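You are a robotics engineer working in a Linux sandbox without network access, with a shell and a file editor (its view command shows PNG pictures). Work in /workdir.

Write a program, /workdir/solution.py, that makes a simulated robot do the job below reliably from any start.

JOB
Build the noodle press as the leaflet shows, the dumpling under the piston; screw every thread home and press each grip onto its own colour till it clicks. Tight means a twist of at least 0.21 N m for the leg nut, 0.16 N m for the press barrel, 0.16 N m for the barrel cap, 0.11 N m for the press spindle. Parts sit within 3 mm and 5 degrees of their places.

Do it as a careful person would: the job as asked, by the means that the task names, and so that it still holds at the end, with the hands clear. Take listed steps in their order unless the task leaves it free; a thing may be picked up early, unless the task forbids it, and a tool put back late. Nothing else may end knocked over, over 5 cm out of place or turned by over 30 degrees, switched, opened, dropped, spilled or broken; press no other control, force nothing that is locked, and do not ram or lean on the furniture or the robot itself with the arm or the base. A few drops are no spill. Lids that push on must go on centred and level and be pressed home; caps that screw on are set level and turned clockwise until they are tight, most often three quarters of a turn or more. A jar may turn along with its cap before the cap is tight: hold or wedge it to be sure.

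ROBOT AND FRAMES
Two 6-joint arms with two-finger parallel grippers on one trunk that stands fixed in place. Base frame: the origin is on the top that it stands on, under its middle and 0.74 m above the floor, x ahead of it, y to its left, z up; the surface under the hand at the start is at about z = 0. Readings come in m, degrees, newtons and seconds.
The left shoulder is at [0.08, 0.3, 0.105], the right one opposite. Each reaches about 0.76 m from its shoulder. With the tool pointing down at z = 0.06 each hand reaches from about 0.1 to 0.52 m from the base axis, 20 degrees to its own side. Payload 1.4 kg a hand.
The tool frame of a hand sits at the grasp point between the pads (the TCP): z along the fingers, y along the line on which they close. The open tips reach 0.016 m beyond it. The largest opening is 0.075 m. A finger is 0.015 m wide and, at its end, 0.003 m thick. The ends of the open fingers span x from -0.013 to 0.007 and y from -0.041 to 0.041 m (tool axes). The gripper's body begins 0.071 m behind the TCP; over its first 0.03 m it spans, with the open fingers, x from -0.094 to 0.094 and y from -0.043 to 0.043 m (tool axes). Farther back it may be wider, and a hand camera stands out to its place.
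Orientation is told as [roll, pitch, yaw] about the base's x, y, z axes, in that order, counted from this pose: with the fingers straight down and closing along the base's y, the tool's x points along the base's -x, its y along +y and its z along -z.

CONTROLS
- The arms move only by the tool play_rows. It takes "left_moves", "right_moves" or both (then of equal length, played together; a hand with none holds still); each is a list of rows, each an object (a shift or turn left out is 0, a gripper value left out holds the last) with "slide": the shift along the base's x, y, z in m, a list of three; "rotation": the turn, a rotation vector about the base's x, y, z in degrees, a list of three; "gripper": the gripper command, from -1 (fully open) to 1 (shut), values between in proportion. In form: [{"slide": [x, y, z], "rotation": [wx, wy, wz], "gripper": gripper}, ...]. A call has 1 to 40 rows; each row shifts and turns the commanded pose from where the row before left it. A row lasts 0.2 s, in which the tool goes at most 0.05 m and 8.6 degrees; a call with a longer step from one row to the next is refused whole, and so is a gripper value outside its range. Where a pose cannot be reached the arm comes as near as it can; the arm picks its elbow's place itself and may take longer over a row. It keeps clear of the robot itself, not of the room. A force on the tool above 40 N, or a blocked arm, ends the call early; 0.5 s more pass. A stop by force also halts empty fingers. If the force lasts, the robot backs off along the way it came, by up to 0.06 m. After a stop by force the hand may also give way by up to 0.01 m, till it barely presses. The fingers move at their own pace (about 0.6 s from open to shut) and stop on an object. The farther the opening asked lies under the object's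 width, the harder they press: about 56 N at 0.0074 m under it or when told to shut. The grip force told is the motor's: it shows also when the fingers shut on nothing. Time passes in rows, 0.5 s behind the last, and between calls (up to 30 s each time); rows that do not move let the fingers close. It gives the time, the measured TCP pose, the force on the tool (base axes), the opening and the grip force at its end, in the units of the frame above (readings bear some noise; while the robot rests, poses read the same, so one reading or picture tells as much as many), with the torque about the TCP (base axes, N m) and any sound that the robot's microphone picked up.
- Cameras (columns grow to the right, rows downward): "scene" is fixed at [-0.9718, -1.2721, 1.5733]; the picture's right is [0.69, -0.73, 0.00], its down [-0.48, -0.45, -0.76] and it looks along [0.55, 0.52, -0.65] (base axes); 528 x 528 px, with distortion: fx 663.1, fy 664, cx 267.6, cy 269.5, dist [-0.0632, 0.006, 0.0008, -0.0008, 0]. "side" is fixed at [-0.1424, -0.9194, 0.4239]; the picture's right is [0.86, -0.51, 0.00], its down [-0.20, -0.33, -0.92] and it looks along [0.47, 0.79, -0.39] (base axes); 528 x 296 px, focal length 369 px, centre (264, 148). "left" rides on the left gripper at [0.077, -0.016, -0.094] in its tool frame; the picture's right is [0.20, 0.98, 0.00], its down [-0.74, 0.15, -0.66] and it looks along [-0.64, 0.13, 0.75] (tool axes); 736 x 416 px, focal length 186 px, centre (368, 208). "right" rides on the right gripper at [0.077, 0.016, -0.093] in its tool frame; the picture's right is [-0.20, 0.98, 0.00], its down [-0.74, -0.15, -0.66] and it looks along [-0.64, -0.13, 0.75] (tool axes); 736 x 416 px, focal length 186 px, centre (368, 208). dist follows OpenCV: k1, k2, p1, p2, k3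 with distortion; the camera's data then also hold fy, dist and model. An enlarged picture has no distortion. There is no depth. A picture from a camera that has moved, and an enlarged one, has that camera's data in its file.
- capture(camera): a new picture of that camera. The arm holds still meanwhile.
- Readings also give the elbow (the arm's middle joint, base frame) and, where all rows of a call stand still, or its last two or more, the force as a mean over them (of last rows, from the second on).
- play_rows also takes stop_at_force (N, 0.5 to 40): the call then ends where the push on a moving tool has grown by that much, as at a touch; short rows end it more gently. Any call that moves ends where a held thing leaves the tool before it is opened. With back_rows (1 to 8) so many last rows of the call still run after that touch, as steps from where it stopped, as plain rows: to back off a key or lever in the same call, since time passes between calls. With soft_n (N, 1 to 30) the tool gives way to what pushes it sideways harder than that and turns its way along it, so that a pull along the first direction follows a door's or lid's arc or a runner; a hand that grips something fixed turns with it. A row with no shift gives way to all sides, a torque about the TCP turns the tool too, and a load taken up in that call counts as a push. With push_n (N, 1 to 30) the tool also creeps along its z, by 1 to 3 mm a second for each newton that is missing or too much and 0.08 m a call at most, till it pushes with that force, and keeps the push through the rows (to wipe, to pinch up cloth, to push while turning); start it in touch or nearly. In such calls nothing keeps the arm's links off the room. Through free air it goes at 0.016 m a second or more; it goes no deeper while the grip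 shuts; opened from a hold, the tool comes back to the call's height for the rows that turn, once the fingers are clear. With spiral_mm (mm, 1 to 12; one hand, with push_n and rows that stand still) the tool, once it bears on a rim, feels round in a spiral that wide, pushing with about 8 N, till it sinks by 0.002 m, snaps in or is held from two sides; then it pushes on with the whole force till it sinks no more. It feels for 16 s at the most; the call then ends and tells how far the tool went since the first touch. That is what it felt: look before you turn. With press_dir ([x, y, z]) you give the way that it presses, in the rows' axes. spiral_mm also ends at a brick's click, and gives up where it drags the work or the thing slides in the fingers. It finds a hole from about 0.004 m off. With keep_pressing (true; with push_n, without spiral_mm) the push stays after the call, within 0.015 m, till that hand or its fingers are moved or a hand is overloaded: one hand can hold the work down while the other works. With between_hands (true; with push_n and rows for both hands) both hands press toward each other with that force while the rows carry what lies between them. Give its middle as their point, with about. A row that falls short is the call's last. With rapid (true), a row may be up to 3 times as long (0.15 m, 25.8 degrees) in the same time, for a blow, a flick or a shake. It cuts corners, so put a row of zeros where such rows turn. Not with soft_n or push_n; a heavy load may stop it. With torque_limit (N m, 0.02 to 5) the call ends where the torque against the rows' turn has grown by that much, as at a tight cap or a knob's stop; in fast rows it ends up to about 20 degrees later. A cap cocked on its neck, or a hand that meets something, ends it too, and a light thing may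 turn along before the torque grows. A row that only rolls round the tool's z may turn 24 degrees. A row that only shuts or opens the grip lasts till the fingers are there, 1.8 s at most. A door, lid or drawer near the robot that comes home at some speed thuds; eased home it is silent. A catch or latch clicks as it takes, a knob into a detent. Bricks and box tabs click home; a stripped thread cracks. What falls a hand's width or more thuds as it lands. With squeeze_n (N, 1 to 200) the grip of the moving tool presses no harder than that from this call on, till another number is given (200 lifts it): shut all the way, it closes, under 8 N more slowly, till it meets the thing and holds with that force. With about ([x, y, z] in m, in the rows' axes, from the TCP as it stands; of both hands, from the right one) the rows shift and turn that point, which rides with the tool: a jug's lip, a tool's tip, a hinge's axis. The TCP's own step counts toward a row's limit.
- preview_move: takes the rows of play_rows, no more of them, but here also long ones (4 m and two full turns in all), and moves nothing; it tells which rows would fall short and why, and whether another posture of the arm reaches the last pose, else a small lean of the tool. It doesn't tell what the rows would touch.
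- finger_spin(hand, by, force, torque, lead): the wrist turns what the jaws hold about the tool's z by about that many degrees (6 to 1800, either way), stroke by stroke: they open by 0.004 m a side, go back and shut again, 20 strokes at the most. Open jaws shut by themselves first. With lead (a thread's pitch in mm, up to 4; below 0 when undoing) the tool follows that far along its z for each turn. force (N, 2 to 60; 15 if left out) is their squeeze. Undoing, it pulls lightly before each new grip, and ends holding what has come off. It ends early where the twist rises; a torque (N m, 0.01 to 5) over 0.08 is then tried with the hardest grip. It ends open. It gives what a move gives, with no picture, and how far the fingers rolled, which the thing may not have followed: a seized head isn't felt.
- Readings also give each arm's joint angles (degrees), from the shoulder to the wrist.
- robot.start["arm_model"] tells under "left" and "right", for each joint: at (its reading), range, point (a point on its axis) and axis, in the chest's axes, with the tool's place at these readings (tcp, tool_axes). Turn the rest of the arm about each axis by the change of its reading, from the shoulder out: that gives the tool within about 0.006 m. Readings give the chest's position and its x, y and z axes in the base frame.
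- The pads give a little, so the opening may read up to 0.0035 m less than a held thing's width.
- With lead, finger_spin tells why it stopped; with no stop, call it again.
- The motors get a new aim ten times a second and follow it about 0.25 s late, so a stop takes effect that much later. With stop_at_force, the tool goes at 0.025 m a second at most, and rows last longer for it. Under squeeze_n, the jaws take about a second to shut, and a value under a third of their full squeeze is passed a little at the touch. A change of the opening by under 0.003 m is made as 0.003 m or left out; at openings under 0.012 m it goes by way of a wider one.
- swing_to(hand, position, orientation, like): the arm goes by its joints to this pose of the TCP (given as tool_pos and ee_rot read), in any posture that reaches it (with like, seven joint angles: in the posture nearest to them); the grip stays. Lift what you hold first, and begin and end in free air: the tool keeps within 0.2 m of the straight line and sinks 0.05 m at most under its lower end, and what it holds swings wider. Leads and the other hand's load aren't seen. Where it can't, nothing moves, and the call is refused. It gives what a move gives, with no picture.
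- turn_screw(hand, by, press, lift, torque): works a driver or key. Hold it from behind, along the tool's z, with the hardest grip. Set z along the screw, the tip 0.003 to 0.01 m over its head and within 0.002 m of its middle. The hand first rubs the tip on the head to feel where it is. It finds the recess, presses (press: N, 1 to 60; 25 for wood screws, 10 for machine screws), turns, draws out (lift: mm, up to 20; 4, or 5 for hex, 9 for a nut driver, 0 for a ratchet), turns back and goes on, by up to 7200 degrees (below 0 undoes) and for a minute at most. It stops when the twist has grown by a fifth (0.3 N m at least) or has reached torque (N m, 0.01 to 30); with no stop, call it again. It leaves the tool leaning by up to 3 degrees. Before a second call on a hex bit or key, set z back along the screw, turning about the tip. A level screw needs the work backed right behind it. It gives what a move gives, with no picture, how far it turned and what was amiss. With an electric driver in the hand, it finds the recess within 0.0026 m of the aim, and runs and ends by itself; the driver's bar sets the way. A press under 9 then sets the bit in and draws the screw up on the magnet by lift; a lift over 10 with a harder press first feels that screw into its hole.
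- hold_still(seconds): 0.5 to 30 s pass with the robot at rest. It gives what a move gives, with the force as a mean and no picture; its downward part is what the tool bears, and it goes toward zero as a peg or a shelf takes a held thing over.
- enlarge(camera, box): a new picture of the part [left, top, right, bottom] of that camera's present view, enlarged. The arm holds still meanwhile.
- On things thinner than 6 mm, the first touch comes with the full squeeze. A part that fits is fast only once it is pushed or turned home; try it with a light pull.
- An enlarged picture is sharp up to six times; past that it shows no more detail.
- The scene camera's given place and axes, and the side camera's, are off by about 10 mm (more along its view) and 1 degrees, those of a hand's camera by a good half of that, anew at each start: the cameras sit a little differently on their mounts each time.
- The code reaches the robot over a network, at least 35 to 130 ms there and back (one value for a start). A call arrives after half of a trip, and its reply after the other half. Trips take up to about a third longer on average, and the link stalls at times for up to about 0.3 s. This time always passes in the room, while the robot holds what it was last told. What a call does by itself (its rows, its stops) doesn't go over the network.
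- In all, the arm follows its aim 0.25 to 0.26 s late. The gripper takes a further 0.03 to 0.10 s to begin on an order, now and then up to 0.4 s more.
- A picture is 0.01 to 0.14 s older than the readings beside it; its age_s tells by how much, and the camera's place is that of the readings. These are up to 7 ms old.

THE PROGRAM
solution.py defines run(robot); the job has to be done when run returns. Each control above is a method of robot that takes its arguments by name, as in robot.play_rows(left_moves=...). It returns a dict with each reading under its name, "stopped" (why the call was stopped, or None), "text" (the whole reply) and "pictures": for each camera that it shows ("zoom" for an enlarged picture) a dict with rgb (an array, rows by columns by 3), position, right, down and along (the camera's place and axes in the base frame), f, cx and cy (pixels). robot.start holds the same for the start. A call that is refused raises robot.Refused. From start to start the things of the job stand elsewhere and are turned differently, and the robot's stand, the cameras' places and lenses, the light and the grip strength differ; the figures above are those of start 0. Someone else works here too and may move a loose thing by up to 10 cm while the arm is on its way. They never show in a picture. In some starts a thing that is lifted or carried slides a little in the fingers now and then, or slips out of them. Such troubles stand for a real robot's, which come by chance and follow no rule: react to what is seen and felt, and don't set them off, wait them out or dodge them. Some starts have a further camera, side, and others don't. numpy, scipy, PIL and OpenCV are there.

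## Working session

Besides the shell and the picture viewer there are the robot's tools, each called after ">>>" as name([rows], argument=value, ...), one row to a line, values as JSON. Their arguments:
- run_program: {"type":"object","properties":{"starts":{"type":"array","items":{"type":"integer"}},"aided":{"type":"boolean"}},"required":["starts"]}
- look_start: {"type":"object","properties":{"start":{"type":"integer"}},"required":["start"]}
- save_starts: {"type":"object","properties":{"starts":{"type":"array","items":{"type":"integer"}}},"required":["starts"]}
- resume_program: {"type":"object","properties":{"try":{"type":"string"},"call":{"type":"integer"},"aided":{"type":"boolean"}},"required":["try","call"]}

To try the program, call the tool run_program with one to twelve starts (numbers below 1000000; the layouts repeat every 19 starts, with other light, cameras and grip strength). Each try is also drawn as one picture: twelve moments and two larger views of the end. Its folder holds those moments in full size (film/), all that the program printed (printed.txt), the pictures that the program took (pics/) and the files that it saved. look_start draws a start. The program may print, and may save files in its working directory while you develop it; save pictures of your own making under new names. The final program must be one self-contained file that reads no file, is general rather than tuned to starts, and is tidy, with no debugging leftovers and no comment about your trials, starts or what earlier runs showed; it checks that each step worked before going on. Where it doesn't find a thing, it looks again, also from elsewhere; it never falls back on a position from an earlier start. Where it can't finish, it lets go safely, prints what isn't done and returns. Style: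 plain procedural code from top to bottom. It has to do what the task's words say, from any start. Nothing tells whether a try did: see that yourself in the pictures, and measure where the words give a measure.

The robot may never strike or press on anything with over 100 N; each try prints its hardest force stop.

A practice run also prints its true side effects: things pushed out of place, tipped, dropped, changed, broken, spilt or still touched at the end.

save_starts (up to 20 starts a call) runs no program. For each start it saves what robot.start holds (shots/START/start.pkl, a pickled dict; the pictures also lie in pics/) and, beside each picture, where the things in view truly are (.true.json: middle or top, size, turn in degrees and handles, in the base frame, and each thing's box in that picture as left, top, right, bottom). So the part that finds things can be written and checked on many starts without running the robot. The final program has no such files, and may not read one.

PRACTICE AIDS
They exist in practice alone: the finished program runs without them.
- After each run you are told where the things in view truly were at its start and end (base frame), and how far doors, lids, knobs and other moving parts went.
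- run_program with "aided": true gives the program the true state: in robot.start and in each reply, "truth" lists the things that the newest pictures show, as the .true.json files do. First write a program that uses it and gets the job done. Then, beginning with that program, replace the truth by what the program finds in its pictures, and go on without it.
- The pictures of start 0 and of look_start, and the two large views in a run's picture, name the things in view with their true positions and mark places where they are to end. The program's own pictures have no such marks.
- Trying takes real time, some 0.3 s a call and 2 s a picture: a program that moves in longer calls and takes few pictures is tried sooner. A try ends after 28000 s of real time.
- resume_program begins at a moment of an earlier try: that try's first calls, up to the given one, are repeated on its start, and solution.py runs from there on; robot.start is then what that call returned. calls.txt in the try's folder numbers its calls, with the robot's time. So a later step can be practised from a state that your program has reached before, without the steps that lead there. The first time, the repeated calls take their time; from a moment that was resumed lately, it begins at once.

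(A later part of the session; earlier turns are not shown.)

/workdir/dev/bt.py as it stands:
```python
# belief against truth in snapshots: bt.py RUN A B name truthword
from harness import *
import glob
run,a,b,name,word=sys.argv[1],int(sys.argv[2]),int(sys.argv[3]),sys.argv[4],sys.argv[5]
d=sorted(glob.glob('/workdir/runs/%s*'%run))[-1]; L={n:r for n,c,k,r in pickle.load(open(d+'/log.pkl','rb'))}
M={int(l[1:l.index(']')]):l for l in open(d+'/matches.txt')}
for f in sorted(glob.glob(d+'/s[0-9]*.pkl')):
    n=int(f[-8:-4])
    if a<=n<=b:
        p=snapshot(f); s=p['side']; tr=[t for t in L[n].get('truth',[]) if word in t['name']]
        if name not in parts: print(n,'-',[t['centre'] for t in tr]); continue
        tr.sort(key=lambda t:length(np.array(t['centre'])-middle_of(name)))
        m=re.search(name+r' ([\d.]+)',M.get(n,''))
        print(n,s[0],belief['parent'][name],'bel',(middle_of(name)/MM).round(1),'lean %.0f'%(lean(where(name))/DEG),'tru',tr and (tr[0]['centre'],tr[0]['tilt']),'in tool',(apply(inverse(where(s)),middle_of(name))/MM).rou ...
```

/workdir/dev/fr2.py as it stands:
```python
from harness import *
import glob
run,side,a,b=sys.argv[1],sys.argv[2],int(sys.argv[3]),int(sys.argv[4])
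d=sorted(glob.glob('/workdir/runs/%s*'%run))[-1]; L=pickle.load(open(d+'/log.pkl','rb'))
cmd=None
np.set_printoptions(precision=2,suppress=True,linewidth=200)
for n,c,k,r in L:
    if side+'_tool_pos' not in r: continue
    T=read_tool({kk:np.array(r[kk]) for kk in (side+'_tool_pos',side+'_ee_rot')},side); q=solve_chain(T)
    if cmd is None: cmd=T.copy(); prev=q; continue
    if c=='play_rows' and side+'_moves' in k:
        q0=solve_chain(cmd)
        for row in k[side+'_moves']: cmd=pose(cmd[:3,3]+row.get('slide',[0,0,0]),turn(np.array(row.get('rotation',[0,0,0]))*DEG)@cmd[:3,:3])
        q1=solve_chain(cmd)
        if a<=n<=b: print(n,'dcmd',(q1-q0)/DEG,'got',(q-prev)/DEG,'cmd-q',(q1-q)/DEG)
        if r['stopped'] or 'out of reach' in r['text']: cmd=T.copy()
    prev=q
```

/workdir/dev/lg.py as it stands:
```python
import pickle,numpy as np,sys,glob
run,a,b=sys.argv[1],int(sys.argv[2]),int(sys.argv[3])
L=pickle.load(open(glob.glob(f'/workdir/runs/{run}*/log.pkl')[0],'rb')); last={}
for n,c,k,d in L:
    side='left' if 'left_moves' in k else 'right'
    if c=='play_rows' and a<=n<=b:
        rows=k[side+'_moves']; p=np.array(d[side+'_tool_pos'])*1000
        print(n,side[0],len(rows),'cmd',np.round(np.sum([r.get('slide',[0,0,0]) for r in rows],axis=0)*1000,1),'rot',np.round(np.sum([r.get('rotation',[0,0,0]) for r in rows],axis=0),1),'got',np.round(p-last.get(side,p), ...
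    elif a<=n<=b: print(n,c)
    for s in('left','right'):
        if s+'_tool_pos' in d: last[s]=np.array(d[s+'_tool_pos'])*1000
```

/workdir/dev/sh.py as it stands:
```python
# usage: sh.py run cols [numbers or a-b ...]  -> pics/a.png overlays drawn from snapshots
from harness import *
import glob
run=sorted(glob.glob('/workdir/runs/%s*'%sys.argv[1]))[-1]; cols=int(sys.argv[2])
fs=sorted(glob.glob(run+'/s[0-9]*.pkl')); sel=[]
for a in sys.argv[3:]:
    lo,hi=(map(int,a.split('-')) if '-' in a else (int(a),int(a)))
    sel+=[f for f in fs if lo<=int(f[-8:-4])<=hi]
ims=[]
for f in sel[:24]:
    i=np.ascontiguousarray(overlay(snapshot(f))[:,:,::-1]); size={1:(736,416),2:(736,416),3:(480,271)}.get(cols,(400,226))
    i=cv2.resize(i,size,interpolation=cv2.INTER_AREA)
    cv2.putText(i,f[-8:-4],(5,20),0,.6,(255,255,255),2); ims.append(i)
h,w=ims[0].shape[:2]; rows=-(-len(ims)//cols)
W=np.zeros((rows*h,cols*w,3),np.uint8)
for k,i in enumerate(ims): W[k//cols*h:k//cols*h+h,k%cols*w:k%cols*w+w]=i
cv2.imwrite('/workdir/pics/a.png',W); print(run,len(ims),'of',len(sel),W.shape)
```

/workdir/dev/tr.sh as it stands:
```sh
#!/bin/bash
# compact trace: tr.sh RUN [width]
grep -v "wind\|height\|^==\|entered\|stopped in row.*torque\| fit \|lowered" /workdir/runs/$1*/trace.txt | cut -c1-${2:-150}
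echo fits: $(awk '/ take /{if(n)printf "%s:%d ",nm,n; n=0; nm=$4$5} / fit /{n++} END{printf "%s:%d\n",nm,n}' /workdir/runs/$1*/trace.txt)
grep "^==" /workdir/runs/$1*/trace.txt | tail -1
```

```bash
cd /workdir/dev; python bt.py 076 190 206 dish dish 2>&1 | cut -c1-170; python fr2.py 076 right 193 205; python lg.py 076 196 205 1 | cut -c1-130;  python bt.py 076 310 324 dish dish 2>&1 | cut -c1-170;  python lg.py 076 314 323 1 | cut -c1-130
```

```text
193 r None bel [164.9 221.3  15.1] lean 1 tru ([0.164, 0.225, 0.014], 0) in tool [ 15.4 -38.1  77.7] sd [0.4 0.8 0.6] 0.74
194 r None bel [164.9 221.4  15.1] lean 1 tru ([0.164, 0.225, 0.014], 0) in tool [ 15.3 -38.1  77.8] sd [0.3 0.7 0.6] 0.56
199 r None bel [164.6 233.5  14.8] lean 1 tru ([0.164, 0.237, 0.014], 0) in tool [ 11.9 -39.6  55.3] sd [0.4 0.9 0.6] 0.67
205 r right bel [167.4 234.1  17.3] lean 1 tru ([0.172, 0.261, 0.014], 0) in tool [ 17.  -43.8  33.8] sd [0.4 0.9 0.6] 0.43
197 dcmd [-0.02  0.22  0.14 -0.1   0.05  0.34] got [-0.    0.2   0.21 -0.72  0.16 -0.03] cmd-q [ 0.07  2.96  3.08 -6.49  0.42 -0.35]
198 dcmd [ 1.28  6.59 -3.21 -3.8  -1.56 -1.42] got [ 1.08  6.   -2.23 -5.11 -0.54 -0.86] cmd-q [ 0.28  3.55  2.1  -5.18 -0.6  -0.91]
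200 dcmd [ 1.11  3.91 -3.53 -0.73 -0.8  -1.  ] got [ 1.09  4.1  -3.58 -1.85 -0.79 -0.95] cmd-q [ 0.3   3.35  2.15 -4.06 -0.61 -0.96]
201 dcmd [ 0.06 -0.24  0.38  1.24 -0.06  0.01] got [ 0.19 -0.01  0.24  1.9  -0.09 -0.26] cmd-q [ 0.17  3.12  2.29 -4.72 -0.58 -0.68]
202 dcmd [-0.1  -0.05 -0.24 -1.25  0.23  1.1 ] got [ 0.   -0.01 -0.06 -0.02  0.02  0.26] cmd-q [ 0.07  3.08  2.11 -5.95 -0.36  0.16]
203 dcmd [-0.03 -0.    0.07  0.01 -0.08 -0.96] got [-0.18  0.03 -0.1   0.16  0.03  0.01] cmd-q [ 0.22  3.05  2.27 -6.1  -0.47 -0.81]
204 dcmd [0. 0. 0. 0. 0. 0.] got [ 0.05 -0.02  0.08 -0.14 -0.08 -0.27] cmd-q [ 0.17  3.07  2.2  -5.96 -0.4  -0.54]
196 preview_move
197 r 2 cmd [-0.1 -0.6 -2.2] rot [-0.2 -0.1  0.3] got [-0.2  1.3 -1.1] F [0.0, 0.2, 1.5] gap 0.0161  {} [ 78  14   0 116  14  75 -
198 r 4 cmd [ -1.6  21.9 -22.2] rot [-0.  -0.4 -0.8] got [ -2.3  24.1 -19.7] F [-0.5, -3.8, 3.5] gap 0.0161  {} [ 79  19   0 114  
199 enlarge
200 r 4 cmd [-4.1 17.1 -8.5] rot [ 0.1 -0.  -0.1] got [-3.1 21.5 -6. ] F [-0.1, -4.0, 1.3] gap 0.0161  {} [ 80  24   0 110   7  77
201 r 2 cmd [-1.4 -6.2 -3.3] rot [-1.4  0.2  0. ] got [-2.8 -7.9 -6.2] F [0.8, 0.6, 0.4] gap 0.0161  {} [ 80  24   0 110   8  77 -
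202 r 2 cmd [1.6 6.5 5.2] rot [ 1.7 -0.8  0.9] got [0.1 0.6 0.6] F [-0.2, -1.9, -0.7] gap 0.0161  {} [ 80  24   0 110   9  77 -65]
203 r 2 cmd [-0.  -1.  -0.8] rot [-0.2  0.6 -0.8] got [ 1.4 -0.3  0. ] F [0.9, 0.7, 0.3] gap 0.0161  {} [ 80  24   0 110   9  77 -
204 r 1 cmd [0 0 0] rot [0 0 0] got [-0.3  0.  -0.1] F [-0.7, -0.8, 0.9] gap 0.0  {'squeeze_n': 200} [ 80  24   0 110   9  77 -65]
205 enlarge
311 r None bel [173.4 261.4  13.7] lean 1 tru ([0.172, 0.261, 0.014], 0) in tool [  1.3 -38.3  76.3] sd [0.5 0.6 0.6] 0.71
312 r None bel [173.4 261.4  13.6] lean 1 tru ([0.172, 0.261, 0.014], 0) in tool [  1.1 -37.9  76.4] sd [0.5 0.6 0.6] 0.69
317 r None bel [173.2 271.   13.6] lean 1 tru ([0.173, 0.272, 0.014], 0) in tool [  4.  -40.4  56.6] sd [0.5 0.7 0.6] 0.67
323 r right bel [173.4 281.1  15.8] lean 1 tru ([0.173, 0.284, 0.014], 0) in tool [  4.3 -48.5  43.9] sd [0.6 0.8 0.6] 0.76
314 r 4 cmd [-6.3  1.7  2.3] rot [ 0.4 -0.4 -6.4] got [-10.1  -1.4  -2.3] F [0.7, 2.2, -0.6] gap 0.0161  {} [ 76  24   0 101  27  
315 r 2 cmd [-1.4  3.   1.8] rot [ 0.4 -0.3  0.7] got [-1.8  2.4  1.5] F [0.2, 0.0, -0.4] gap 0.0161  {} [ 77  24   0 100  26  78 
316 r 4 cmd [ -1.6  14.4 -23.8] rot [-0.2  0.2 -0.5] got [ -0.1  18.4 -17.3] F [-1.0, -4.0, 3.1] gap 0.0161  {} [ 78  28   0  99  
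317 enlarge
318 r 4 cmd [ -1.3   8.4 -10.9] rot [-1.8  0.2  0.2] got [ 0.6 10.8 -9.7] F [-1.3, -3.9, 0.0] gap 0.0161  {} [ 78  32   0  95  24 
319 r 2 cmd [-2.1  2.5  0.3] rot [0.8 0.3 1. ] got [-0.7  0.  -1.2] F [0.0, -0.7, 1.8] gap 0.0161  {} [ 78  32   0  95  24  79 -93
320 r 2 cmd [-0.3 -0.1  1.3] rot [0.1 0.  0. ] got [-0.4 -1.1 -0.8] F [0.2, 0.3, 1.0] gap 0.0161  {} [ 78  32   0  95  24  79 -93]
321 r 2 cmd [1.7 0.2 0.5] rot [-0.2 -0.5 -0.1] got [1.1 0.2 0. ] F [0.1, -2.6, 0.5] gap 0.0161  {} [ 78  32   0  95  24  79 -93]
322 r 1 cmd [0 0 0] rot [0 0 0] got [-1.9  0.9  0.8] F [-1.1, -4.4, -0.9] gap 0.0  {'squeeze_n': 200} [ 78  32   0  95  24  79 -93
323 enlarge
```

```bash
cd /workdir; cat src/p4_sight.py; python dev/sh.py 076 3 172-184
```

```text
# ---------------------------------------------------------------- fitting parts to pictures

EDGE_WAYS = 8


def hues(rgb):
    """For each pixel: how much redder than green, greener than blue and how bright it is."""
    red, green, blue = np.moveaxis(np.log(cv2.GaussianBlur(rgb, (0, 0), 0.8).astype(np.float32) + 6), -1, 0)
    return np.dstack([red - green, green - blue, (red + green + blue) / 3])


def colour_masks(rgb, table):
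    warm, yellow, bright = np.moveaxis(hues(rgb) - table, -1, 0)
    red, green = (warm > 0.35) & (yellow < 0.08), warm < -0.3
    brown = (warm > 0.3) & (yellow < 1.3 * warm) & ~red
    brass = (yellow > 0.4) & ~brown & ~green
    strong = red | green | brown | brass
    dark = (bright < -0.7) & (yellow < 0) & ~strong
    return {"red": red, "green": green, "brown": brown, "brass": brass, "dark": dark, "warm": red | brown | brass,
            "pale": ((yellow < -0.08) | dark | (bright > 0.3)) & ~strong, "shiny": red | brown | brass | (bright < -1.2)}


def edge_maps(edges, angle):
    """For each direction, the distance from every pixel to an edge that runs so."""
    running_so = [edges & (np.cos(2 * (angle - way)) > 0.7) for way in np.arange(EDGE_WAYS) * np.pi / EDGE_WAYS]
    return np.minimum([cv2.distanceTransform((~one).astype(np.uint8), cv2.DIST_L2, 3) for one in running_so], 99)


def prepare(side, shot):
    """A picture with its colours and edges."""
    image = cv2.GaussianBlur(np.log(shot["rgb"].astype(np.float32) + 25), (0, 0), 0.8)
    dx, dy = (cv2.Sobel(image, cv2.CV_32F, *order, scale=1 / 8) for order in ((1, 0), (0, 1)))
    xx, xy, yy = ((a * b).mean(axis=2) for a, b in ((dx, dx), (dx, dy), (dy, dy)))
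    strength, angle = np.sqrt(xx + yy), 0.5 * np.arctan2(2 * xy, xx - yy)
    faint = max(0.012, 2.5 * np.median(strength))
    gradient = [(1000 * strength * f(angle)).astype(np.int16) for f in (np.cos, np.sin)]
    edges = cv2.Canny(*gradient, 1000 * faint, 1500 * faint, L2gradient=True) > 0
    return {"side": side, "rgb": shot["rgb"], "image": image, "faint": faint, "edges": edges, "angle": angle,
            "distances": edge_maps(edges, angle), "masks": colour_masks(shot["rgb"], arms[side]["table"]),
            "f": shot["f"], "centre": np.array([shot["cx"], shot["cy"]]) - 0.5, "size": np.array(image.shape[1::-1])}


def pixels_of(picture, seen):
    """Where points given in the camera's frame show."""
    return picture["f"] * seen[..., :2] / np.maximum(seen[..., 2:], 1e-3) + picture["centre"]


def inside(picture, pixels, border=3):
    return ((pixels > border) & (pixels < picture["size"] - 1 - border)).all(axis=-1)


def hidden_by_robot(side, eye, points):
    hidden = np.zeros(len(points), bool)
    for arm in SIDES:
        balls = arm_balls(arm, arms[arm]["joints"], arms[arm]["gap"])[2 * len(FINGER_BALLS):]
        hidden |= behind_balls(balls[length(balls[:, :3] - eye) > balls[:, 3] + 0.03], eye, points)
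        for mirror in (1, -1):
            into = pose([0, -arms[arm]["gap"] / 2, 0]) @ np.diag([1, mirror, 1, 1]) @ inverse(where(arm))
            start = apply(into, eye)
            hidden |= behind_solid(FINGER, start, apply(into, points) - start, 0.995, 1.0 * MM)
    return hidden


def hidden_by_parts(eye, points, skip=()):
    hidden = np.zeros(len(points), bool)
    for name, model in parts.items():
        frame = where(name)
        ball = np.r_[apply(frame, model["middle"]), model["radius"]]
        behind = behind_balls(ball[None], eye, eye + 9 * (points - eye)) & ~hidden
        if name not in skip and behind.any():
            hidden[behind] = behind_part(model, apply(inverse(frame), eye), apply(inverse(frame), points[behind]))
    return hidden


def soft_edges(samples, pixels):
    """Of the dumpling's edges only its outline and its flat ends show."""
    sides = ConvexHull(pixels).equations
    outermost = (pixels @ sides[:, :2].T + sides[:, 2]).max(axis=1) > -0.005 * np.ptp(pixels, axis=0).max()
    return outermost | (np.abs(samples[:, 2] - 18 * MM) > 17.9 * MM)


def squashed(name, samples):
    """The dumpling's edge samples as the fingers flatten it, if they hold it."""
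    if belief["parent"][name] not in SIDES:
        return samples
    closing = belief["value"][name][1, :3]
    lost = 1 - min((arms[belief["parent"][name]]["gap"] + MM) / 0.042, 1)
    return samples - lost * np.outer((samples[:, :3] - parts[name]["middle"]) @ closing, np.r_[closing, 0, 0, 0])


def visible_edges(name, picture):
    frame, camera = where(name), where(picture["side"] + " camera")
    samples, numbers = outline(parts[name], apply(inverse(frame), camera[:3, 3]))
    points = apply(frame, samples[:, :3])
    pixels = pixels_of(picture, apply(inverse(camera), points))
    shown = inside(picture, pixels)
    if name == "dumpling" and shown.any():
        shown &= soft_edges(samples, pixels)
        samples = squashed(name, samples)
    if shown.any():
        shown[shown] = ~(hidden_by_robot(picture["side"], camera[:3, 3], apply(frame, samples[shown, :3]))
                         | hidden_by_parts(camera[:3, 3], points[shown]))
    return samples[shown], np.unique(numbers[shown], return_inverse=True)[1]


def project_edges(picture, frame, samples):
    """The samples' pixels, normals, spacing, pixels a metre, and how they move along the normals with the pose."""
    seen, steps = apply(frame, samples[:, :3]), samples[:, 3:] @ frame[:3, :3].T
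    slants, scale = seen[:, :2] / seen[:, 2:], picture["f"] / seen[:, 2]
    steps = (steps[:, :2] - slants * steps[:, 2:]) * scale[:, None]
    spacing = length(steps) + 1e-9
    normals = np.c_[-steps[:, 1], steps[:, 0]] / spacing[:, None]
    pushes = (np.c_[normals, -(normals * slants).sum(axis=1)] * scale[:, None]) @ frame[:3, :3]
    return pixels_of(picture, seen), normals, spacing, scale, np.c_[pushes, np.cross(samples[:, :3], pushes)]


def spots_of(picture, pixels):
    spots = np.clip(np.round(pixels).astype(int), 0, picture["size"] - 1)
    return spots[..., 1], spots[..., 0]


def colour_distances(picture, colour):
    """How far each pixel lies off that colour; pale things mirror the room, so any colour may be theirs."""
    if colour == "pale":
        return np.zeros(picture["size"][::-1], np.float32)
    mask = picture["masks"][{"green": "green", "dark": "pale", "brass": "shiny"}.get(colour, "warm")]
    return np.clip(cv2.distanceTransform((~mask).astype(np.uint8), cv2.DIST_L2, 3) - 2, 0, 99)


def edge_distances(picture, pixels, normals, off_colour):
    ways = np.round(np.arctan2(normals[:, 1], normals[:, 0]) * EDGE_WAYS / np.pi).astype(int) % EDGE_WAYS
    spots = spots_of(picture, pixels)
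    return np.where(inside(picture, pixels, 0), picture["distances"][(ways, *spots)] + off_colour[spots], 99)


def nearest_edges(picture, pixels, normals, width):
    """The offset along each normal to the likeliest edge, and that edge's strength."""
    offsets = np.arange(-int(2.5 * width) - 3, int(2.5 * width) + 4)
    profiles = 0
    for aside in (-1.2, 0, 1.2):
        spots = (pixels + aside * normals[:, ::-1] * [1, -1])[:, None] + offsets[:, None] * normals[:, None]
        profiles = profiles + cv2.remap(picture["image"], spots.astype(np.float32), None, cv2.INTER_LINEAR,
                                        borderMode=cv2.BORDER_REPLICATE) / 3
    slopes = np.sqrt((((profiles[:, 2:] - profiles[:, :-2]) / 2) ** 2).mean(axis=2))
    before, peak, after = slopes[:, :-2], slopes[:, 1:-1], slopes[:, 2:]
    real = (peak >= before) & (peak > after) & (peak > 0.7 * picture["faint"])
    scores = real * np.minimum(peak, 0.08) ** 0.7 * np.exp(-0.5 * (offsets[2:-2] / width) ** 2)
    best = np.arange(len(pixels)), scores.argmax(axis=1)
    shift = 0.5 * (before - after)[best] / np.minimum((before - 2 * peak + after)[best], -1e-9)
    return offsets[2:-2][best[1]] + np.clip(shift, -0.5, 0.5), (peak * real)[best]


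def search_edges(picture, frame, samples, root, off_colour):
    """The pose, as a multiple of its spread, that lays most samples on edges."""
    samples = samples[::1 + len(samples) // 160]
    _, normals, spacing, scale, moves = project_edges(picture, frame, samples)
    weights = np.minimum(spacing, 6) / np.minimum(spacing, 6).sum()
    finest = max(1.0, 0.15 * MM * scale.mean())
    best, width = np.zeros(6), 1.5 * np.eye(6)
    for _ in range(12):
        reach = np.sqrt(weights @ length(moves @ root @ width) ** 2)
        if reach < finest:
            break
        tries = best + np.vstack([np.zeros(6), chance.normal(size=(500, 6))]) @ width.T
        pixels = pixels_of(picture, apply(frame @ nudge(tries @ root.T), samples[:, :3]))
        near = max(finest, reach / 6)
        scores = 1 / (1 + (edge_distances(picture, pixels, normals, off_colour) / near) ** 2) @ weights
        scores -= 0.5 * (off_colour[spots_of(picture, pixels)] > near) @ weights + 0.004 * length(tries) ** 2
        elite = tries[np.argsort(-scores)[:20]]
        best = elite[0]
        width = np.linalg.cholesky(0.7 * np.cov(elite.T) + 0.08 * width @ width.T)
    return best


def fit(name, picture):
    """Fits a part's edges to the picture within its present doubt; None where too little of it shows."""
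    camera = picture["side"] + " camera"
    samples, numbers = visible_edges(name, picture)
    if len(samples) < 20:
        return None
    frame, rows = inverse(where(camera)) @ where(name), relative_sensitivity(name, camera)
    if np.minimum(project_edges(picture, frame, samples)[2], 6).sum() < 50:
        return None
    blur = (0.4 if name == "dumpling" else 0.05) * MM + 0.1 * length(frame[:3, 3]) / picture["f"]
    floor = np.repeat([blur, blur / parts[name]["radius"]], 3)
    depth = np.r_[inverse(frame)[:3, 3] - parts[name]["middle"], 0, 0, 0] * 0.25 * MM / parts[name]["girth"]
    root = np.linalg.cholesky(rows @ belief["cover"] @ rows.T + np.diag(floor**2) + np.outer(depth, depth))
    off_colour = colour_distances(picture, parts[name]["colour"])
    found = np.r_[search_edges(picture, frame, samples, root, off_colour), np.zeros(numbers.max() + 1)]
    for width in (3.0, 2.2, 1.7, 1.3, 1.3):
        pixels, normals, spacing, scale, moves = project_edges(picture, frame @ nudge(root @ found[:6]), samples)
        near = max(1.0, 0.17 * MM * scale.mean())
        offsets, strengths = nearest_edges(picture, pixels, normals, width * near)
        strengths *= off_colour[spots_of(picture, pixels + offsets[:, None] * normals)] < near
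        biases = np.eye(numbers.max() + 1)[numbers] * (0.15 * MM * scale + 0.1)[:, None]
        misses = offsets - biases @ found[6:]
        shown = np.minimum(spacing, 6) * inside(picture, pixels)
        weights = shown / 6 * np.minimum(strengths / 0.05, 1) / (1 + (misses / (0.5 * width * near)) ** 2) ** 2
        design = np.c_[moves @ root, biases]
        weighted = design.T * weights / (0.6 * near) ** 2
        cover = np.linalg.inv(weighted @ design + np.eye(len(found)))
        found = cover @ weighted @ (misses + design @ found)
    match = shown @ ((strengths > picture["faint"]) & (np.abs(offsets) < 1.2 * near)) / (shown.sum() + 1e-9)
    return {"match": match, "surprise": length(found[:6]), "extent": shown.sum(), "change": root @ found[:6],
            "update": (rows, root, found[:6], cover[:6, :6])}


def best_fit(name, picture, tries=3):
    return max(filter(None, (fit(name, picture) for _ in range(tries))), key=lambda result: result["match"], default=None)


def fit_loosely(name, picture, deviations, turns=(np.eye(4),) * 3):
    """A fit that allows for the part, or the whole press, having shifted; "start" tells the belief that it needs."""
    value, cover, results = belief["value"][name], belief["cover"], []
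    for turned_so in turns:
        belief["value"][name], belief["cover"] = turned_so @ value, cover.copy()
        loosen(name, deviations)
        if name in rig["done"] and parts[name]["radius"] > 0.03:
            loosen("base", spread(2.5, 0, 0, 1))
        result = fit(name, picture)
        results += [result | {"start": (belief["value"][name], belief["cover"])}] if result else []
    belief["value"][name], belief["cover"] = value, cover
    return max(results, key=lambda result: result["match"], default=None)


def shifts_of(name):
    """How a part may have moved unseen on what holds it, each with the match under which that is suspected."""
    holder, angles = belief["parent"][name], np.linspace(-36, 36, 6) * DEG
    shifts = [(0.6, spread(2, 2, 2, 2) if holder else spread(3, 0.3, 0.3, 1.5))]
    if holder in SIDES:
        slid = np.array([4 * MM, 0.5 * MM, 4 * MM, 1 * DEG, 6 * DEG, 1 * DEG])
        shifts.append((0.8, slid, pose(PAD) @ spin(1, angles) @ pose(-PAD)))
    if holder == "cap":
        shifts.append((0.5, spread(0.5, 0.5, 0.5, 6), spin(2, 1.3 * angles)))
    return shifts


def track(name, picture):
    """Corrects the belief by one part in one picture and tells how well it matched; None if it doesn't show."""
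    unsure = deviations_of(name, picture["side"] + " camera")[:3].max() > 2 * MM
    result = best_fit(name, picture, 4 if unsure else 1)
    if result is None:
        return None
    for suspect, *shift in shifts_of(name):
        if (result["match"] < suspect or result["surprise"] > 4.5) and result["extent"] > 150:
            loose = fit_loosely(name, picture, *shift)
            needed = result["match"] + (0.12 if result["surprise"] < 4.5 else -0.03)
            if loose and loose["match"] > max(needed, 0.5) and loose["extent"] > 0.7 * result["extent"]:
                result, (belief["value"][name], belief["cover"]) = loose, loose["start"]
    if result["match"] > (0.4 if result["extent"] > 200 else 0.6) and result["surprise"] < 5.5:
        absorb(*result["update"])
    if name == "base":
        rig["base astray"] = result["match"] < 0.2 and result["extent"] > 300
    return result["match"]


def track_all(picture, first=()):
    """Tracks the named parts, then the others from the largest in the picture down."""
    eye = where(picture["side"] + " camera")[:3, 3]
    others = [name for name in parts if parts[name]["edges"] and name not in first]
    others.sort(key=lambda name: (name in ("leaflet", "rack"), length(middle_of(name) - eye) / parts[name]["radius"]))
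    return {name: track(name, picture) for name in [*first, *others]}
/workdir/runs/076_start9 3 of 3 (271, 1440, 3)
```

View /workdir/pics/a.png

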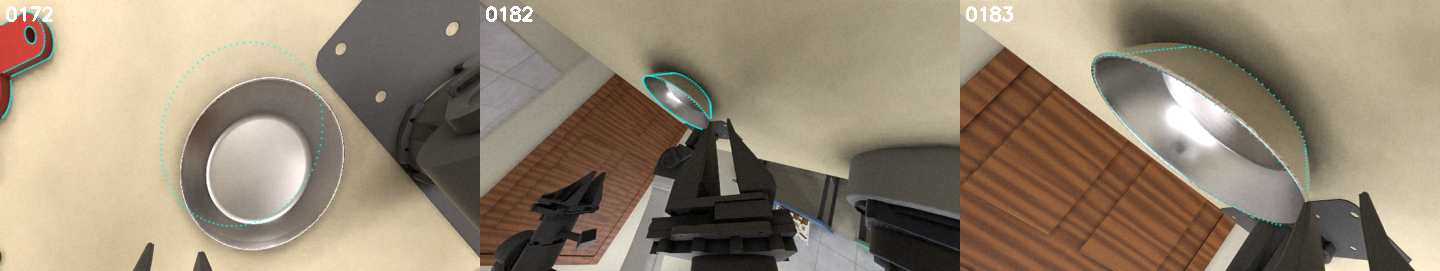

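```bash
cd /workdir; sed -n 1,200p dev/harness.py | grep -n "matches" ; sed -n 100,103p runs/076*/matches.txt | cut -c1-250; grep -n "def snapshot" -A14 dev/harness.py; grep -n "track_all" -B3 -A14 dev/harness.py | sed -n 1,60p
```

```text
68:        open('matches.txt','a').write('[%d] '%H['n']+' '.join('%s %.2f'%(k,v) for k,v in r.items() if v is not None)+'\n')
[852] nut 3 0.76
[856] leg 3 0.81 nut 3 0.77 plate 0.87 dumpling 0.57
[862] leg 3 1.00 nut 3 0.77 plate 0.84 dumpling 0.82
[868] nut 3 0.18 plate 0.44
79:def snapshot(path):
80-    s,shot,side=pickle.load(open(path,'rb'))
81-    if shot['rgb'].ndim<3: shot['rgb']=cv2.imdecode(shot['rgb'],1); s['belief']['cover']=s['belief']['cover'].astype(float)+1e-11*np.eye(len(s['belief']['cover']))
82-    belief.update(s['belief']); parts.clear(); parts.update({k:SHAPES[kind_of(k)] for k in s['parts']})
83-    for k in SIDES: arms[k].clear(); arms[k].update(s['arms'][k])
84-    rig.update(s['rig']); return prepare(side,shot)
61-    return run
62-def save(pic,name,**kw): cv2.imwrite(name+'.png',overlay(pic,**kw)[:,:,::-1])
63-PICS=[]
64:_track_all=eng.track_all
65:def track_all(picture,first=()):
66:    r=_track_all(picture,first)
67-    if H.get('show'):
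68-        open('matches.txt','a').write('[%d] '%H['n']+' '.join('%s %.2f'%(k,v) for k,v in r.items() if v is not None)+'\n')
69-        st=state(); st['belief']=belief|{'cover':belief['cover'].astype(np.float32)}
70-        pickle.dump((st,{'rgb':cv2.imencode('.jpg',picture['rgb'],[cv2.IMWRITE_JPEG_QUALITY,97])[1],'f':picture['f'],'cx':picture['centre'][0]+.5,'cy':picture['centre'][1]+.5},picture['side']),open('s%04d.pkl'%H['n'],'wb'))
71-    return r
72:eng.track_all=track_all
73-def tell(label,side,name=None,frame=None):
74-    r=H['last']
75-    print('[%d] t%.0f %s'%(H['n'],r['t'],label),'F',np.round(r.get(side+'_mean force',r[side+'_wrist_force']),1),'T',np.round(r[side+'_ft_torque'],2),'gap %.1f/%.0fN'%(r[side+'_finger_gap']/MM,r[side+'_finger_force']),'' if name is None else mmdeg(miss_of(name,frame)).round(1))
76-def truth_of(word):
77-    return [(t['centre'],t['yaw'],t['tilt'],t['foot_top_z']) for t in H['truth'] if word in t['name']]
78-
79-def snapshot(path):
80-    s,shot,side=pickle.load(open(path,'rb'))
81-    if shot['rgb'].ndim<3: shot['rgb']=cv2.imdecode(shot['rgb'],1); s['belief']['cover']=s['belief']['cover'].astype(float)+1e-11*np.eye(len(s['belief']['cover']))
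82-    belief.update(s['belief']); parts.clear(); parts.update({k:SHAPES[kind_of(k)] for k in s['parts']})
83-    for k in SIDES: arms[k].clear(); arms[k].update(s['arms'][k])
84-    rig.update(s['rig']); return prepare(side,shot)
```

```bash
cd /workdir; dev/tr.sh 076 170 | grep -v comb | sed -n '71,175p' | grep -v "^ *\[[0-9 t]*\] \(wind\|height\|fit\)" | cut -c1-150
```

```text
[750 t580] take nut 2 right cost 0.76 placing 0.53 tilt 15 [ 0.243 -0.452  0.   ]
   [817 t721] tighten nut 2 [18.0, -96.0, 95.0, 98.0]
   [827 t735] tightened True twist 0.52 F[-3  0 -2] T0.52 g25.0 [18.0, -96.0, 95.0, 98.0]
[829 t737] DONE nut 2 [([0.418, -0.317], -132.0, 0, 0.094)]
[829 t737] take nut 3 right cost 1.90 placing 0.58 tilt 23 [ 0.459 -0.642 -0.   ]
nut 3: something is in the hand's way
[835 t744] take nut 3 right cost 2.38 placing 0.56 tilt 15 [ 0.459 -0.642 -0.   ]
   [866 t782] pull True [ 0.7  0.7  0.3 -1.6] F[1 1 1] T0.01 g25.0 [([0.369, -0.254, 0.018], 98.0, 0, [0.0, 0.036])]
   [872 t788] looked from elsewhere nut 3 0.29 []
   [874 t791] looked from elsewhere nut 3 0.32 []
nut 3: it is not where it was put
[874 t791] find nut 3
   [876 t794] looked from elsewhere nut 3 0.08 []
   [884 t804] way round nut 3 0.75
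   [884 t804] way round nut 3 0.37
[884 t804] found nut 3 [ 0.271 -0.118  0.001] lean 0 [([0.256, -0.123], -68.0, 0, 0.0)]
[884 t804] take nut 3 right cost 1.55 placing 0.77 tilt 23 [ 0.271 -0.118  0.001]
   [889 t808] way round nut 3 0.78
   [889 t808] way round nut 3 0.44
   [912 t837] pull True [ 1.3  1.7  1.1 -2.5] F[2 1 1] T0.01 g26.5 [([0.369, -0.254, 0.018], 98.0, 0, [0.0, 0.036])]
   [918 t842] looked from elsewhere nut 3 0.51 []
nut 3: it does not sit in its thread
   [922 t848] looked from elsewhere nut 3 0.62 []
   [933 t863] tighten nut 3 [18.0, -96.0, 95.0, 98.0]
   [954 t891] tightened False twist 0.03 F[3 0 2] T0.04 g0.0 [18.0, -96.0, 95.0, 98.0]
   [968 t909] looked from elsewhere nut 3 0.49 []
   [974 t917] tighten nut 3 [18.0, -96.0, 95.0, 98.0]
   [975] stopped in row 1 (right hand): the held thing left the tool; the commanded pose is now the measured one
   [995 t946] tightened False twist -0.01 F[-3 -1 -1] T-0.01 g0.0 [18.0, -96.0, 95.0, 98.0]
   [1001 t953] looked from elsewhere nut 3 0.44 []
   [1003 t956] looked from elsewhere nut 3 0.49 []
   [1008] stopped in row 6 (right hand): the held thing left the tool; the commanded pose is now the measured one
   [1012 t971] tighten nut 3 [18.0, -96.0, 95.0, 98.0]
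   [1025] stopped in row 4 (right hand): the held thing left the tool; the commanded pose is now the measured one
   [1025 t988] tightened False twist 0.09 F[-3  0 -1] T0.05 g0.0 [18.0, -96.0, 95.0, 98.0]
nut 3: it does not sit in its thread
   [1030 t994] looked from elsewhere nut 3 0.77 []
   [1042 t1010] looked from elsewhere nut 3 0.64 []
   [1046 t1017] tighten nut 3 [18.0, -96.0, 95.0, 98.0]
   [1067 t1046] tightened False twist 0.09 F[-1  2  0] T0.05 g0.0 [18.0, -96.0, 95.0, 98.0]
   [1072] stopped in row 6 (right hand): the held thing left the tool; the commanded pose is now the measured one
   [1076 t1058] tighten nut 3 [18.0, -96.0, 95.0, 98.0]
   [1091] stopped in row 4 (right hand): the held thing left the tool; the commanded pose is now the measured one
   [1091 t1079] tightened False twist 0.03 F[0 0 0] T0.03 g0.0 [18.0, -96.0, 95.0, 98.0]
   [1097 t1085] looked from elsewhere nut 3 0.71 []
   [1103] stopped in row 7 (right hand): the held thing left the tool; the commanded pose is now the measured one
   [1107 t1101] tighten nut 3 [18.0, -96.0, 95.0, 98.0]
   [1119 t1117] tightened True twist 0.51 F[-3 -2 -1] T0.50 g23.9 [18.0, -96.0, 95.0, 98.0]
[1121 t1119] DONE nut 3 []
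[1121 t1119] take die right cost 0.82 placing 0.78 tilt 15 [ 0.119 -0.54  -0.   ]
   [1127 t1126] way round die 0.84
   [1127 t1126] way round die 0.86
[1148 t1151] DONE die [([0.369, -0.254], 106.0, 0, 0.094)]
[1256 t1153] take barrel right cost 4.82 placing 1.24 tilt 53 [ 0.411  0.274 -0.   ]
[1270 t1180] DROP barrel u 0.34 at [0.506 0.044 0.115] base [ 0.39  -0.245]
barrel: dropped
[1273 t1183] find barrel
   [1281 t1200] way round barrel 0.77
   [1281 t1200] way round barrel 0.27
[1281 t1200] found barrel [ 0.409 -0.061  0.037] lean 97 [([0.377, -0.105], 155.0, 98, -0.018)]
[1281 t1200] take barrel right cost 2.17 placing 1.63 tilt 75 [ 0.409 -0.061  0.037]
   [1287 t1208] way round barrel 0.83
   [1287 t1208] way round barrel 0.28
[1297 t1219] set down barrel
[1307 t1238] take barrel right cost 1.17 placing 0.65 tilt 60 [ 0.093 -0.568  0.038]
   [1313 t1245] way round barrel 0.83
   [1313 t1245] way round barrel 0.36
   [1336 t1279] pull True [ 1.1  0.4  2.  -1.2] F[ 2 -1 -1] T0.01 g54.6 [([0.369, -0.254, 0.018], 98.0, 0, [0.0, 0.036])]
   [1361 t1344] tighten barrel [18.0, -96.0, -115.0, 98.0]
   [1368 t1354] tightened True twist 0.72 F[6 0 4] T0.71 g54.6 [18.0, -96.0, -129.0, 98.0]
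[1371 t1358] DONE barrel [([0.37, -0.254], -129.0, 0, 0.094)]
[1371 t1358] take dumpling right cost 3.72 placing 1.21 tilt 38 [0.546 0.088 0.001]
dumpling: something is in the hand's way
[1424 t1365] take dumpling right cost 4.58 placing 1.46 tilt 45 [0.552 0.096 0.001]
   [1435] stopped in row 1 (right hand): the held thing left the tool; the commanded pose is now the measured one
[1439 t1387] DROP dumpling u 0.93 at [ 0.417 -0.225  0.198] base [ 0.391 -0.246]
dumpling: dropped
[1442 t1390] find dumpling
   [1444 t1395] looked from elsewhere dumpling 0.39 []
[1449 t1401] found dumpling [ 0.503 -0.426 -0.001] lean 0 [([0.474, -0.437], -129.0, 0, 0.0)]
[1449 t1401] take dumpling right cost 2.94 placing 1.68 tilt 45 [ 0.503 -0.426 -0.001]
   [1459] stopped in row 1 (right hand): the held thing left the tool; the commanded pose is now the measured one
dumpling: it does not show in the hand
[1464 t1417] find dumpling
   [1466 t1422] looked from elsewhere dumpling 0.07 [([0.482, -0.404], -149.0, 87, -0.01)]
[1473 t1432] found dumpling [ 0.518 -0.408  0.018] lean 87 [([0.482, -0.404], -149.0, 87, -0.01)]
[1488 t1450] take dumpling right cost 2.13 placing 0.72 tilt 105 [ 0.518 -0.408  0.018]
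   [1501] stopped in row 1 (right hand): the held thing left the tool; the commanded pose is now the measured one
dumpling: the fingers did not close on it
[1523 t1470] take dumpling right cost 2.98 placing 0.65 tilt 90 [ 0.519 -0.408  0.018]
   [1533] stopped in row 1 (right hand): the held thing left the tool; the commanded pose is now the measured one
[1536 t1500] set down dumpling
[1596 t1521] take dumpling right cost 3.77 placing 2.41 tilt 127 [ 0.162 -0.083  0.021]
   [1609] stopped in row 1 (right hand): the held thing left the tool; the commanded pose is now the measured one
[1613 t1548] set down dumpling
[1624 t1562] take dumpling right cost 3.20 placing 1.54 tilt 158 [ 0.144 -0.098  0.036]
dumpling: it is no longer where it was
[1631 t1570] find dumpling
   [1634 t1573] looked from elsewhere dumpling 0.30 [([0.131, -0.097], -41.0, 180, 0.0)]
dumpling: what was taken for it is something else
[1648 t1589] find dumpling
   [1653 t1599] looked from elsewhere dumpling 0.22 [([0.131, -0.097], -41.0, 180, 0.0)]
dumpling: what was taken for it is something else
[1660 t1604] find dumpling
   [1663 t1606] looked from elsewhere dumpling 0.27 [([0.131, -0.097], -41.0, 180, 0.0)]
```

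```bash
cd /workdir/dev; python lg.py 076 853 876 1 | cut -c1-150; python bt.py 076 852 935 "nut 3" nut | cut -c1-170; python sh.py 076 4 852-933
```

```text
853 r 7 cmd [ 71.  116.2  68.7] rot [-3.3 -6.8 18.1] got [ 69.1 116.8  67.3] F [2.8, -0.9, -0.5] gap 0.025  {} [-27  49   0  38  76  84 -20]
854 r 13 cmd [-121.3  334.5   71.5] rot [ 3.  -2.  43.6] got [-122.6  332.8   72.6] F [3.1, 0.6, 1.0] gap 0.025  {} [ 17   7   0  85  70  81 -19]
855 r 4 cmd [ 20.1   2.  -41.6] rot [-6.3  7.3 -0.8] got [ 22.3   5.2 -40.3] F [-3.6, -1.4, -1.8] gap 0.025  {} [ 18  18   0  80  72  85 -18]
856 enlarge
857 r 6 cmd [-1.2  1.7 -7. ] rot [ -1.2 -13.3   0.2] got [-5.4  0.8 -8.2] F [2.9, 0.7, 0.2] gap 0.025  {} [ 22   7   0  96  56  90 -17]
858 r 2 cmd [ 1.  -0.7 -4.3] rot [-0.1 -0.4 -0. ] got [ 1.2 -0.4 -3.6] F [3.0, 1.3, 1.0] gap 0.025  {} [ 22   7   0  97  54  91 -17]
859 r 2 cmd [-0.3  0.7 -4.1] rot [0.3 0.1 0. ] got [-0.2 -0.3 -4.7] F [3.6, 1.0, -0.3] gap 0.025  {} [ 22   7   0  98  53  91 -17]
860 r 5 cmd [ 3.5 -1.3 -0.6] rot [-0.2  1.1  1. ] got [ 6.8 -0.4  1.2] F [-3.8, -0.6, -2.2] gap 0.025  {} [ 21   8   0  97  53  91 -17]
861 r 8 cmd [ 1.6  1.1 -0.5] rot [ 2.  11.1 -1.5] got [ 6.7 -0.5  1.3] F [3.1, 0.1, 7.2] gap 0.025  {} [ 18  18   0  83  66  85 -18]
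862 enlarge
863 r 4 cmd [-0.5 -1.9  3.2] rot [-0.5  0.2  0.4] got [-4.1 -1.3  1. ] F [-3.5, -1.4, -2.6] gap 0.025  {} [ 18  18   0  83  68  85 -18]
864 r 4 cmd [-3.1 -1.   1.5] rot [-0.1  0.8  0. ] got [-3.7 -0.9  1. ] F [-2.7, -0.9, -1.6] gap 0.025  {} [ 18  18   0  82  69  85 -18]
865 r 4 cmd [-2.8 -0.7  1.6] rot [-0.2  0.7  0.1] got [-3.3 -0.9  0.5] F [-0.9, 0.5, -2.0] gap 0.025  {} [ 18  18   0  82  70  85 -18]
866 r 4 cmd [ 1.3  0.6 -3.5] rot [ 0.2 -0.4  0. ] got [-1.5  0.5 -1.5] F [1.0, 0.8, 1.3] gap 0.025  {} [ 18  18   0  83  70  85 -18]
867 r 1 cmd [0 0 0] rot [0 0 0] got [ 0.5 -0.3  0.1] F [0.9, 0.4, 1.6] gap 0.038  {'squeeze_n': 200} [ 18  18   0  83  70  85 -18]
868 enlarge
869 r 1 cmd [0 0 0] rot [0 0 0] got [1.4 0.1 0.1] F [0.2, 0.1, 0.4] gap 0.0499  {'squeeze_n': 200} [ 18  18   0  82  70  85 -18]
870 r 4 cmd [-11.7  -6.8  40.5] rot [0.1 0.9 0.5] got [-9.3 -5.5 37.3] F [0.2, 0.5, -1.5] gap 0.0499  {} [ 18  17   0  75  78  85 -18]
871 r 5 cmd [  0.2 -29.   24.8] rot [  9.6   1.7 -13.5] got [ -1.3 -30.4  25.3] F [2.3, 1.3, 0.4] gap 0.0499  {} [  8  15   0  73  82  76 -14]
872 enlarge
873 r 6 cmd [ 31.4 -13.9 -34.4] rot [30.3 -1.2 -7.5] got [ 28.1 -14.6 -32.6] F [0.3, -0.1, 0.5] gap 0.0499  {} [ -8  17   0  87  66  45 -16]
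874 enlarge
875 r 6 cmd [-66.6  27.4  36.1] rot [  3.6 -16.1  19.9] got [-61.8  28.4  34.6] F [2.2, -1.2, 1.5] gap 0.0499  {} [ -5   4   0  95  73  37 -41]
876 enlarge
852 r right bel [ 460.1 -642.1   28.1] lean 0 tru ([0.421, -0.649, 0.03], 0) in tool [ 1.8 -0.2 12.6] sd [0.6 0.5 0.7] 0.76
856 r right bel [ 416.6 -170.6  129.3] lean 0 tru ([0.397, -0.181, 0.13], 1) in tool [ 1.8 -0.2 12.6] sd [0.6 0.4 0.7] 0.77
862 r right bel [ 426.3 -169.8  116.3] lean 2 tru ([0.407, -0.181, 0.117], 3) in tool [ 1.8 -0.2 12.6] sd [0.5 0.4 0.6] 0.77
868 r leg 3 bel [ 416.9 -170.1  115.9] lean 0 tru ([0.383, -0.182, 0.104], 58) in tool [-2.5  0.5 14.1] sd [0.5 0.4 5.3] 0.18
872 r leg 3 bel [ 416.7 -169.8  115.9] lean 0 tru ([0.418, -0.317, 0.101], 0) in tool [-5.3 19.8 85.6] sd [1.1 1.1 5.4] 0.29
874 r leg 3 bel [ 416.7 -169.8  115.9] lean 0 tru ([0.418, -0.317, 0.101], 0) in tool [23.2 25.7 67.2] sd [3.2 3.2 6.2] 0.32
876 r leg 3 bel [ 416.6 -169.7  108.7] lean 0 tru ([0.418, -0.317, 0.101], 0) in tool [ 11.8 -54.6  86. ] sd [2.1 2.  1.1] 0.08
878 - [[0.256, -0.123, 0.007], [0.133, -0.237, 0.007], [0.418, -0.317, 0.101]]
880 - [[0.256, -0.123, 0.007], [0.133, -0.237, 0.007], [0.418, -0.317, 0.101]]
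883 r None bel [ 271.  -118.1    8.3] lean 0 tru ([0.256, -0.123, 0.007], 0) in tool [ 14.6 -20.4 151.7] sd [0.3 0.4 1.4] 0.76
887 r None bel [ 271.5 -117.5    7.1] lean 0 tru ([0.256, -0.123, 0.007], 0) in tool [-0.3 -1.8 48.6] sd [0.5 0.6 0.8] 0.85
888 r None bel [ 270.5 -119.     6.8] lean 0 tru ([0.256, -0.123, 0.007], 0) in tool [ 1.4 -1.7 48.2] sd [0.6 0.7 0.8] 0.80
892 r None bel [ 270.6 -119.3    7. ] lean 0 tru ([0.256, -0.123, 0.007], 0) in tool [-0.1  1.2 19.8] sd [0.5 0.7 0.6] 0.77
897 r right bel [ 271.  -119.4    6.7] lean 0 tru ([0.256, -0.124, 0.007], 0) in tool [ 0.9 -0.  12.6] sd [0.6 0.7 0.6] 0.86
899 r right bel [ 270.  -120.1   31.9] lean 0 tru ([0.255, -0.125, 0.032], 0) in tool [ 0.8 -0.  12.7] sd [0.5 0.7 0.6] 0.78
902 r right bel [ 415.6 -168.4  129.1] lean 1 tru ([0.398, -0.178, 0.129], 1) in tool [ 0.7 -0.  12.8] sd [0.5 0.6 0.6] 0.81
908 r right bel [ 421.5 -169.9  116.6] lean 2 tru ([0.403, -0.181, 0.117], 1) in tool [ 0.6 -0.1 12.9] sd [0.5 0.6 0.5] 0.79
914 r leg 3 bel [ 416.7 -169.6  118. ] lean 0 tru ([0.314, -0.185, 0.021], 180) in tool [-1.5  0.6 13.9] sd [0.4 0.5 6.6] 0.37
918 r leg 3 bel [ 418.1 -167.8   85.2] lean 2 tru ([0.314, -0.185, 0.021], 180) in tool [14.3 54.3 79.3] sd [0.3 1.8 1. ] 0.51
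919 r leg 3 bel [ 417.  -165.3   83.5] lean 3 tru ([0.314, -0.185, 0.021], 180) in tool [14.1 56.4 81.8] sd [2.1 2.4 1.3] 0.86
922 r leg 3 bel [ 417.8 -173.    87.2] lean 2 tru ([0.314, -0.185, 0.021], 180) in tool [ 62.6 -31.9  26.3] sd [0.8 0.2 0.9] 0.62
923 r leg 3 bel [ 418.4 -172.2   86.7] lean 3 tru ([0.314, -0.185, 0.021], 180) in tool [ 62.  -31.6  27. ] sd [1.2 0.2 1.3] 0.55
930 r leg 3 bel [ 417.6 -171.4   87.6] lean 1 tru ([0.314, -0.185, 0.021], 180) in tool [13.3  1.5 12.8] sd [0.2 0.3 0.5] 0.47
/workdir/runs/076_start9 23 of 23 (1356, 1600, 3)
```

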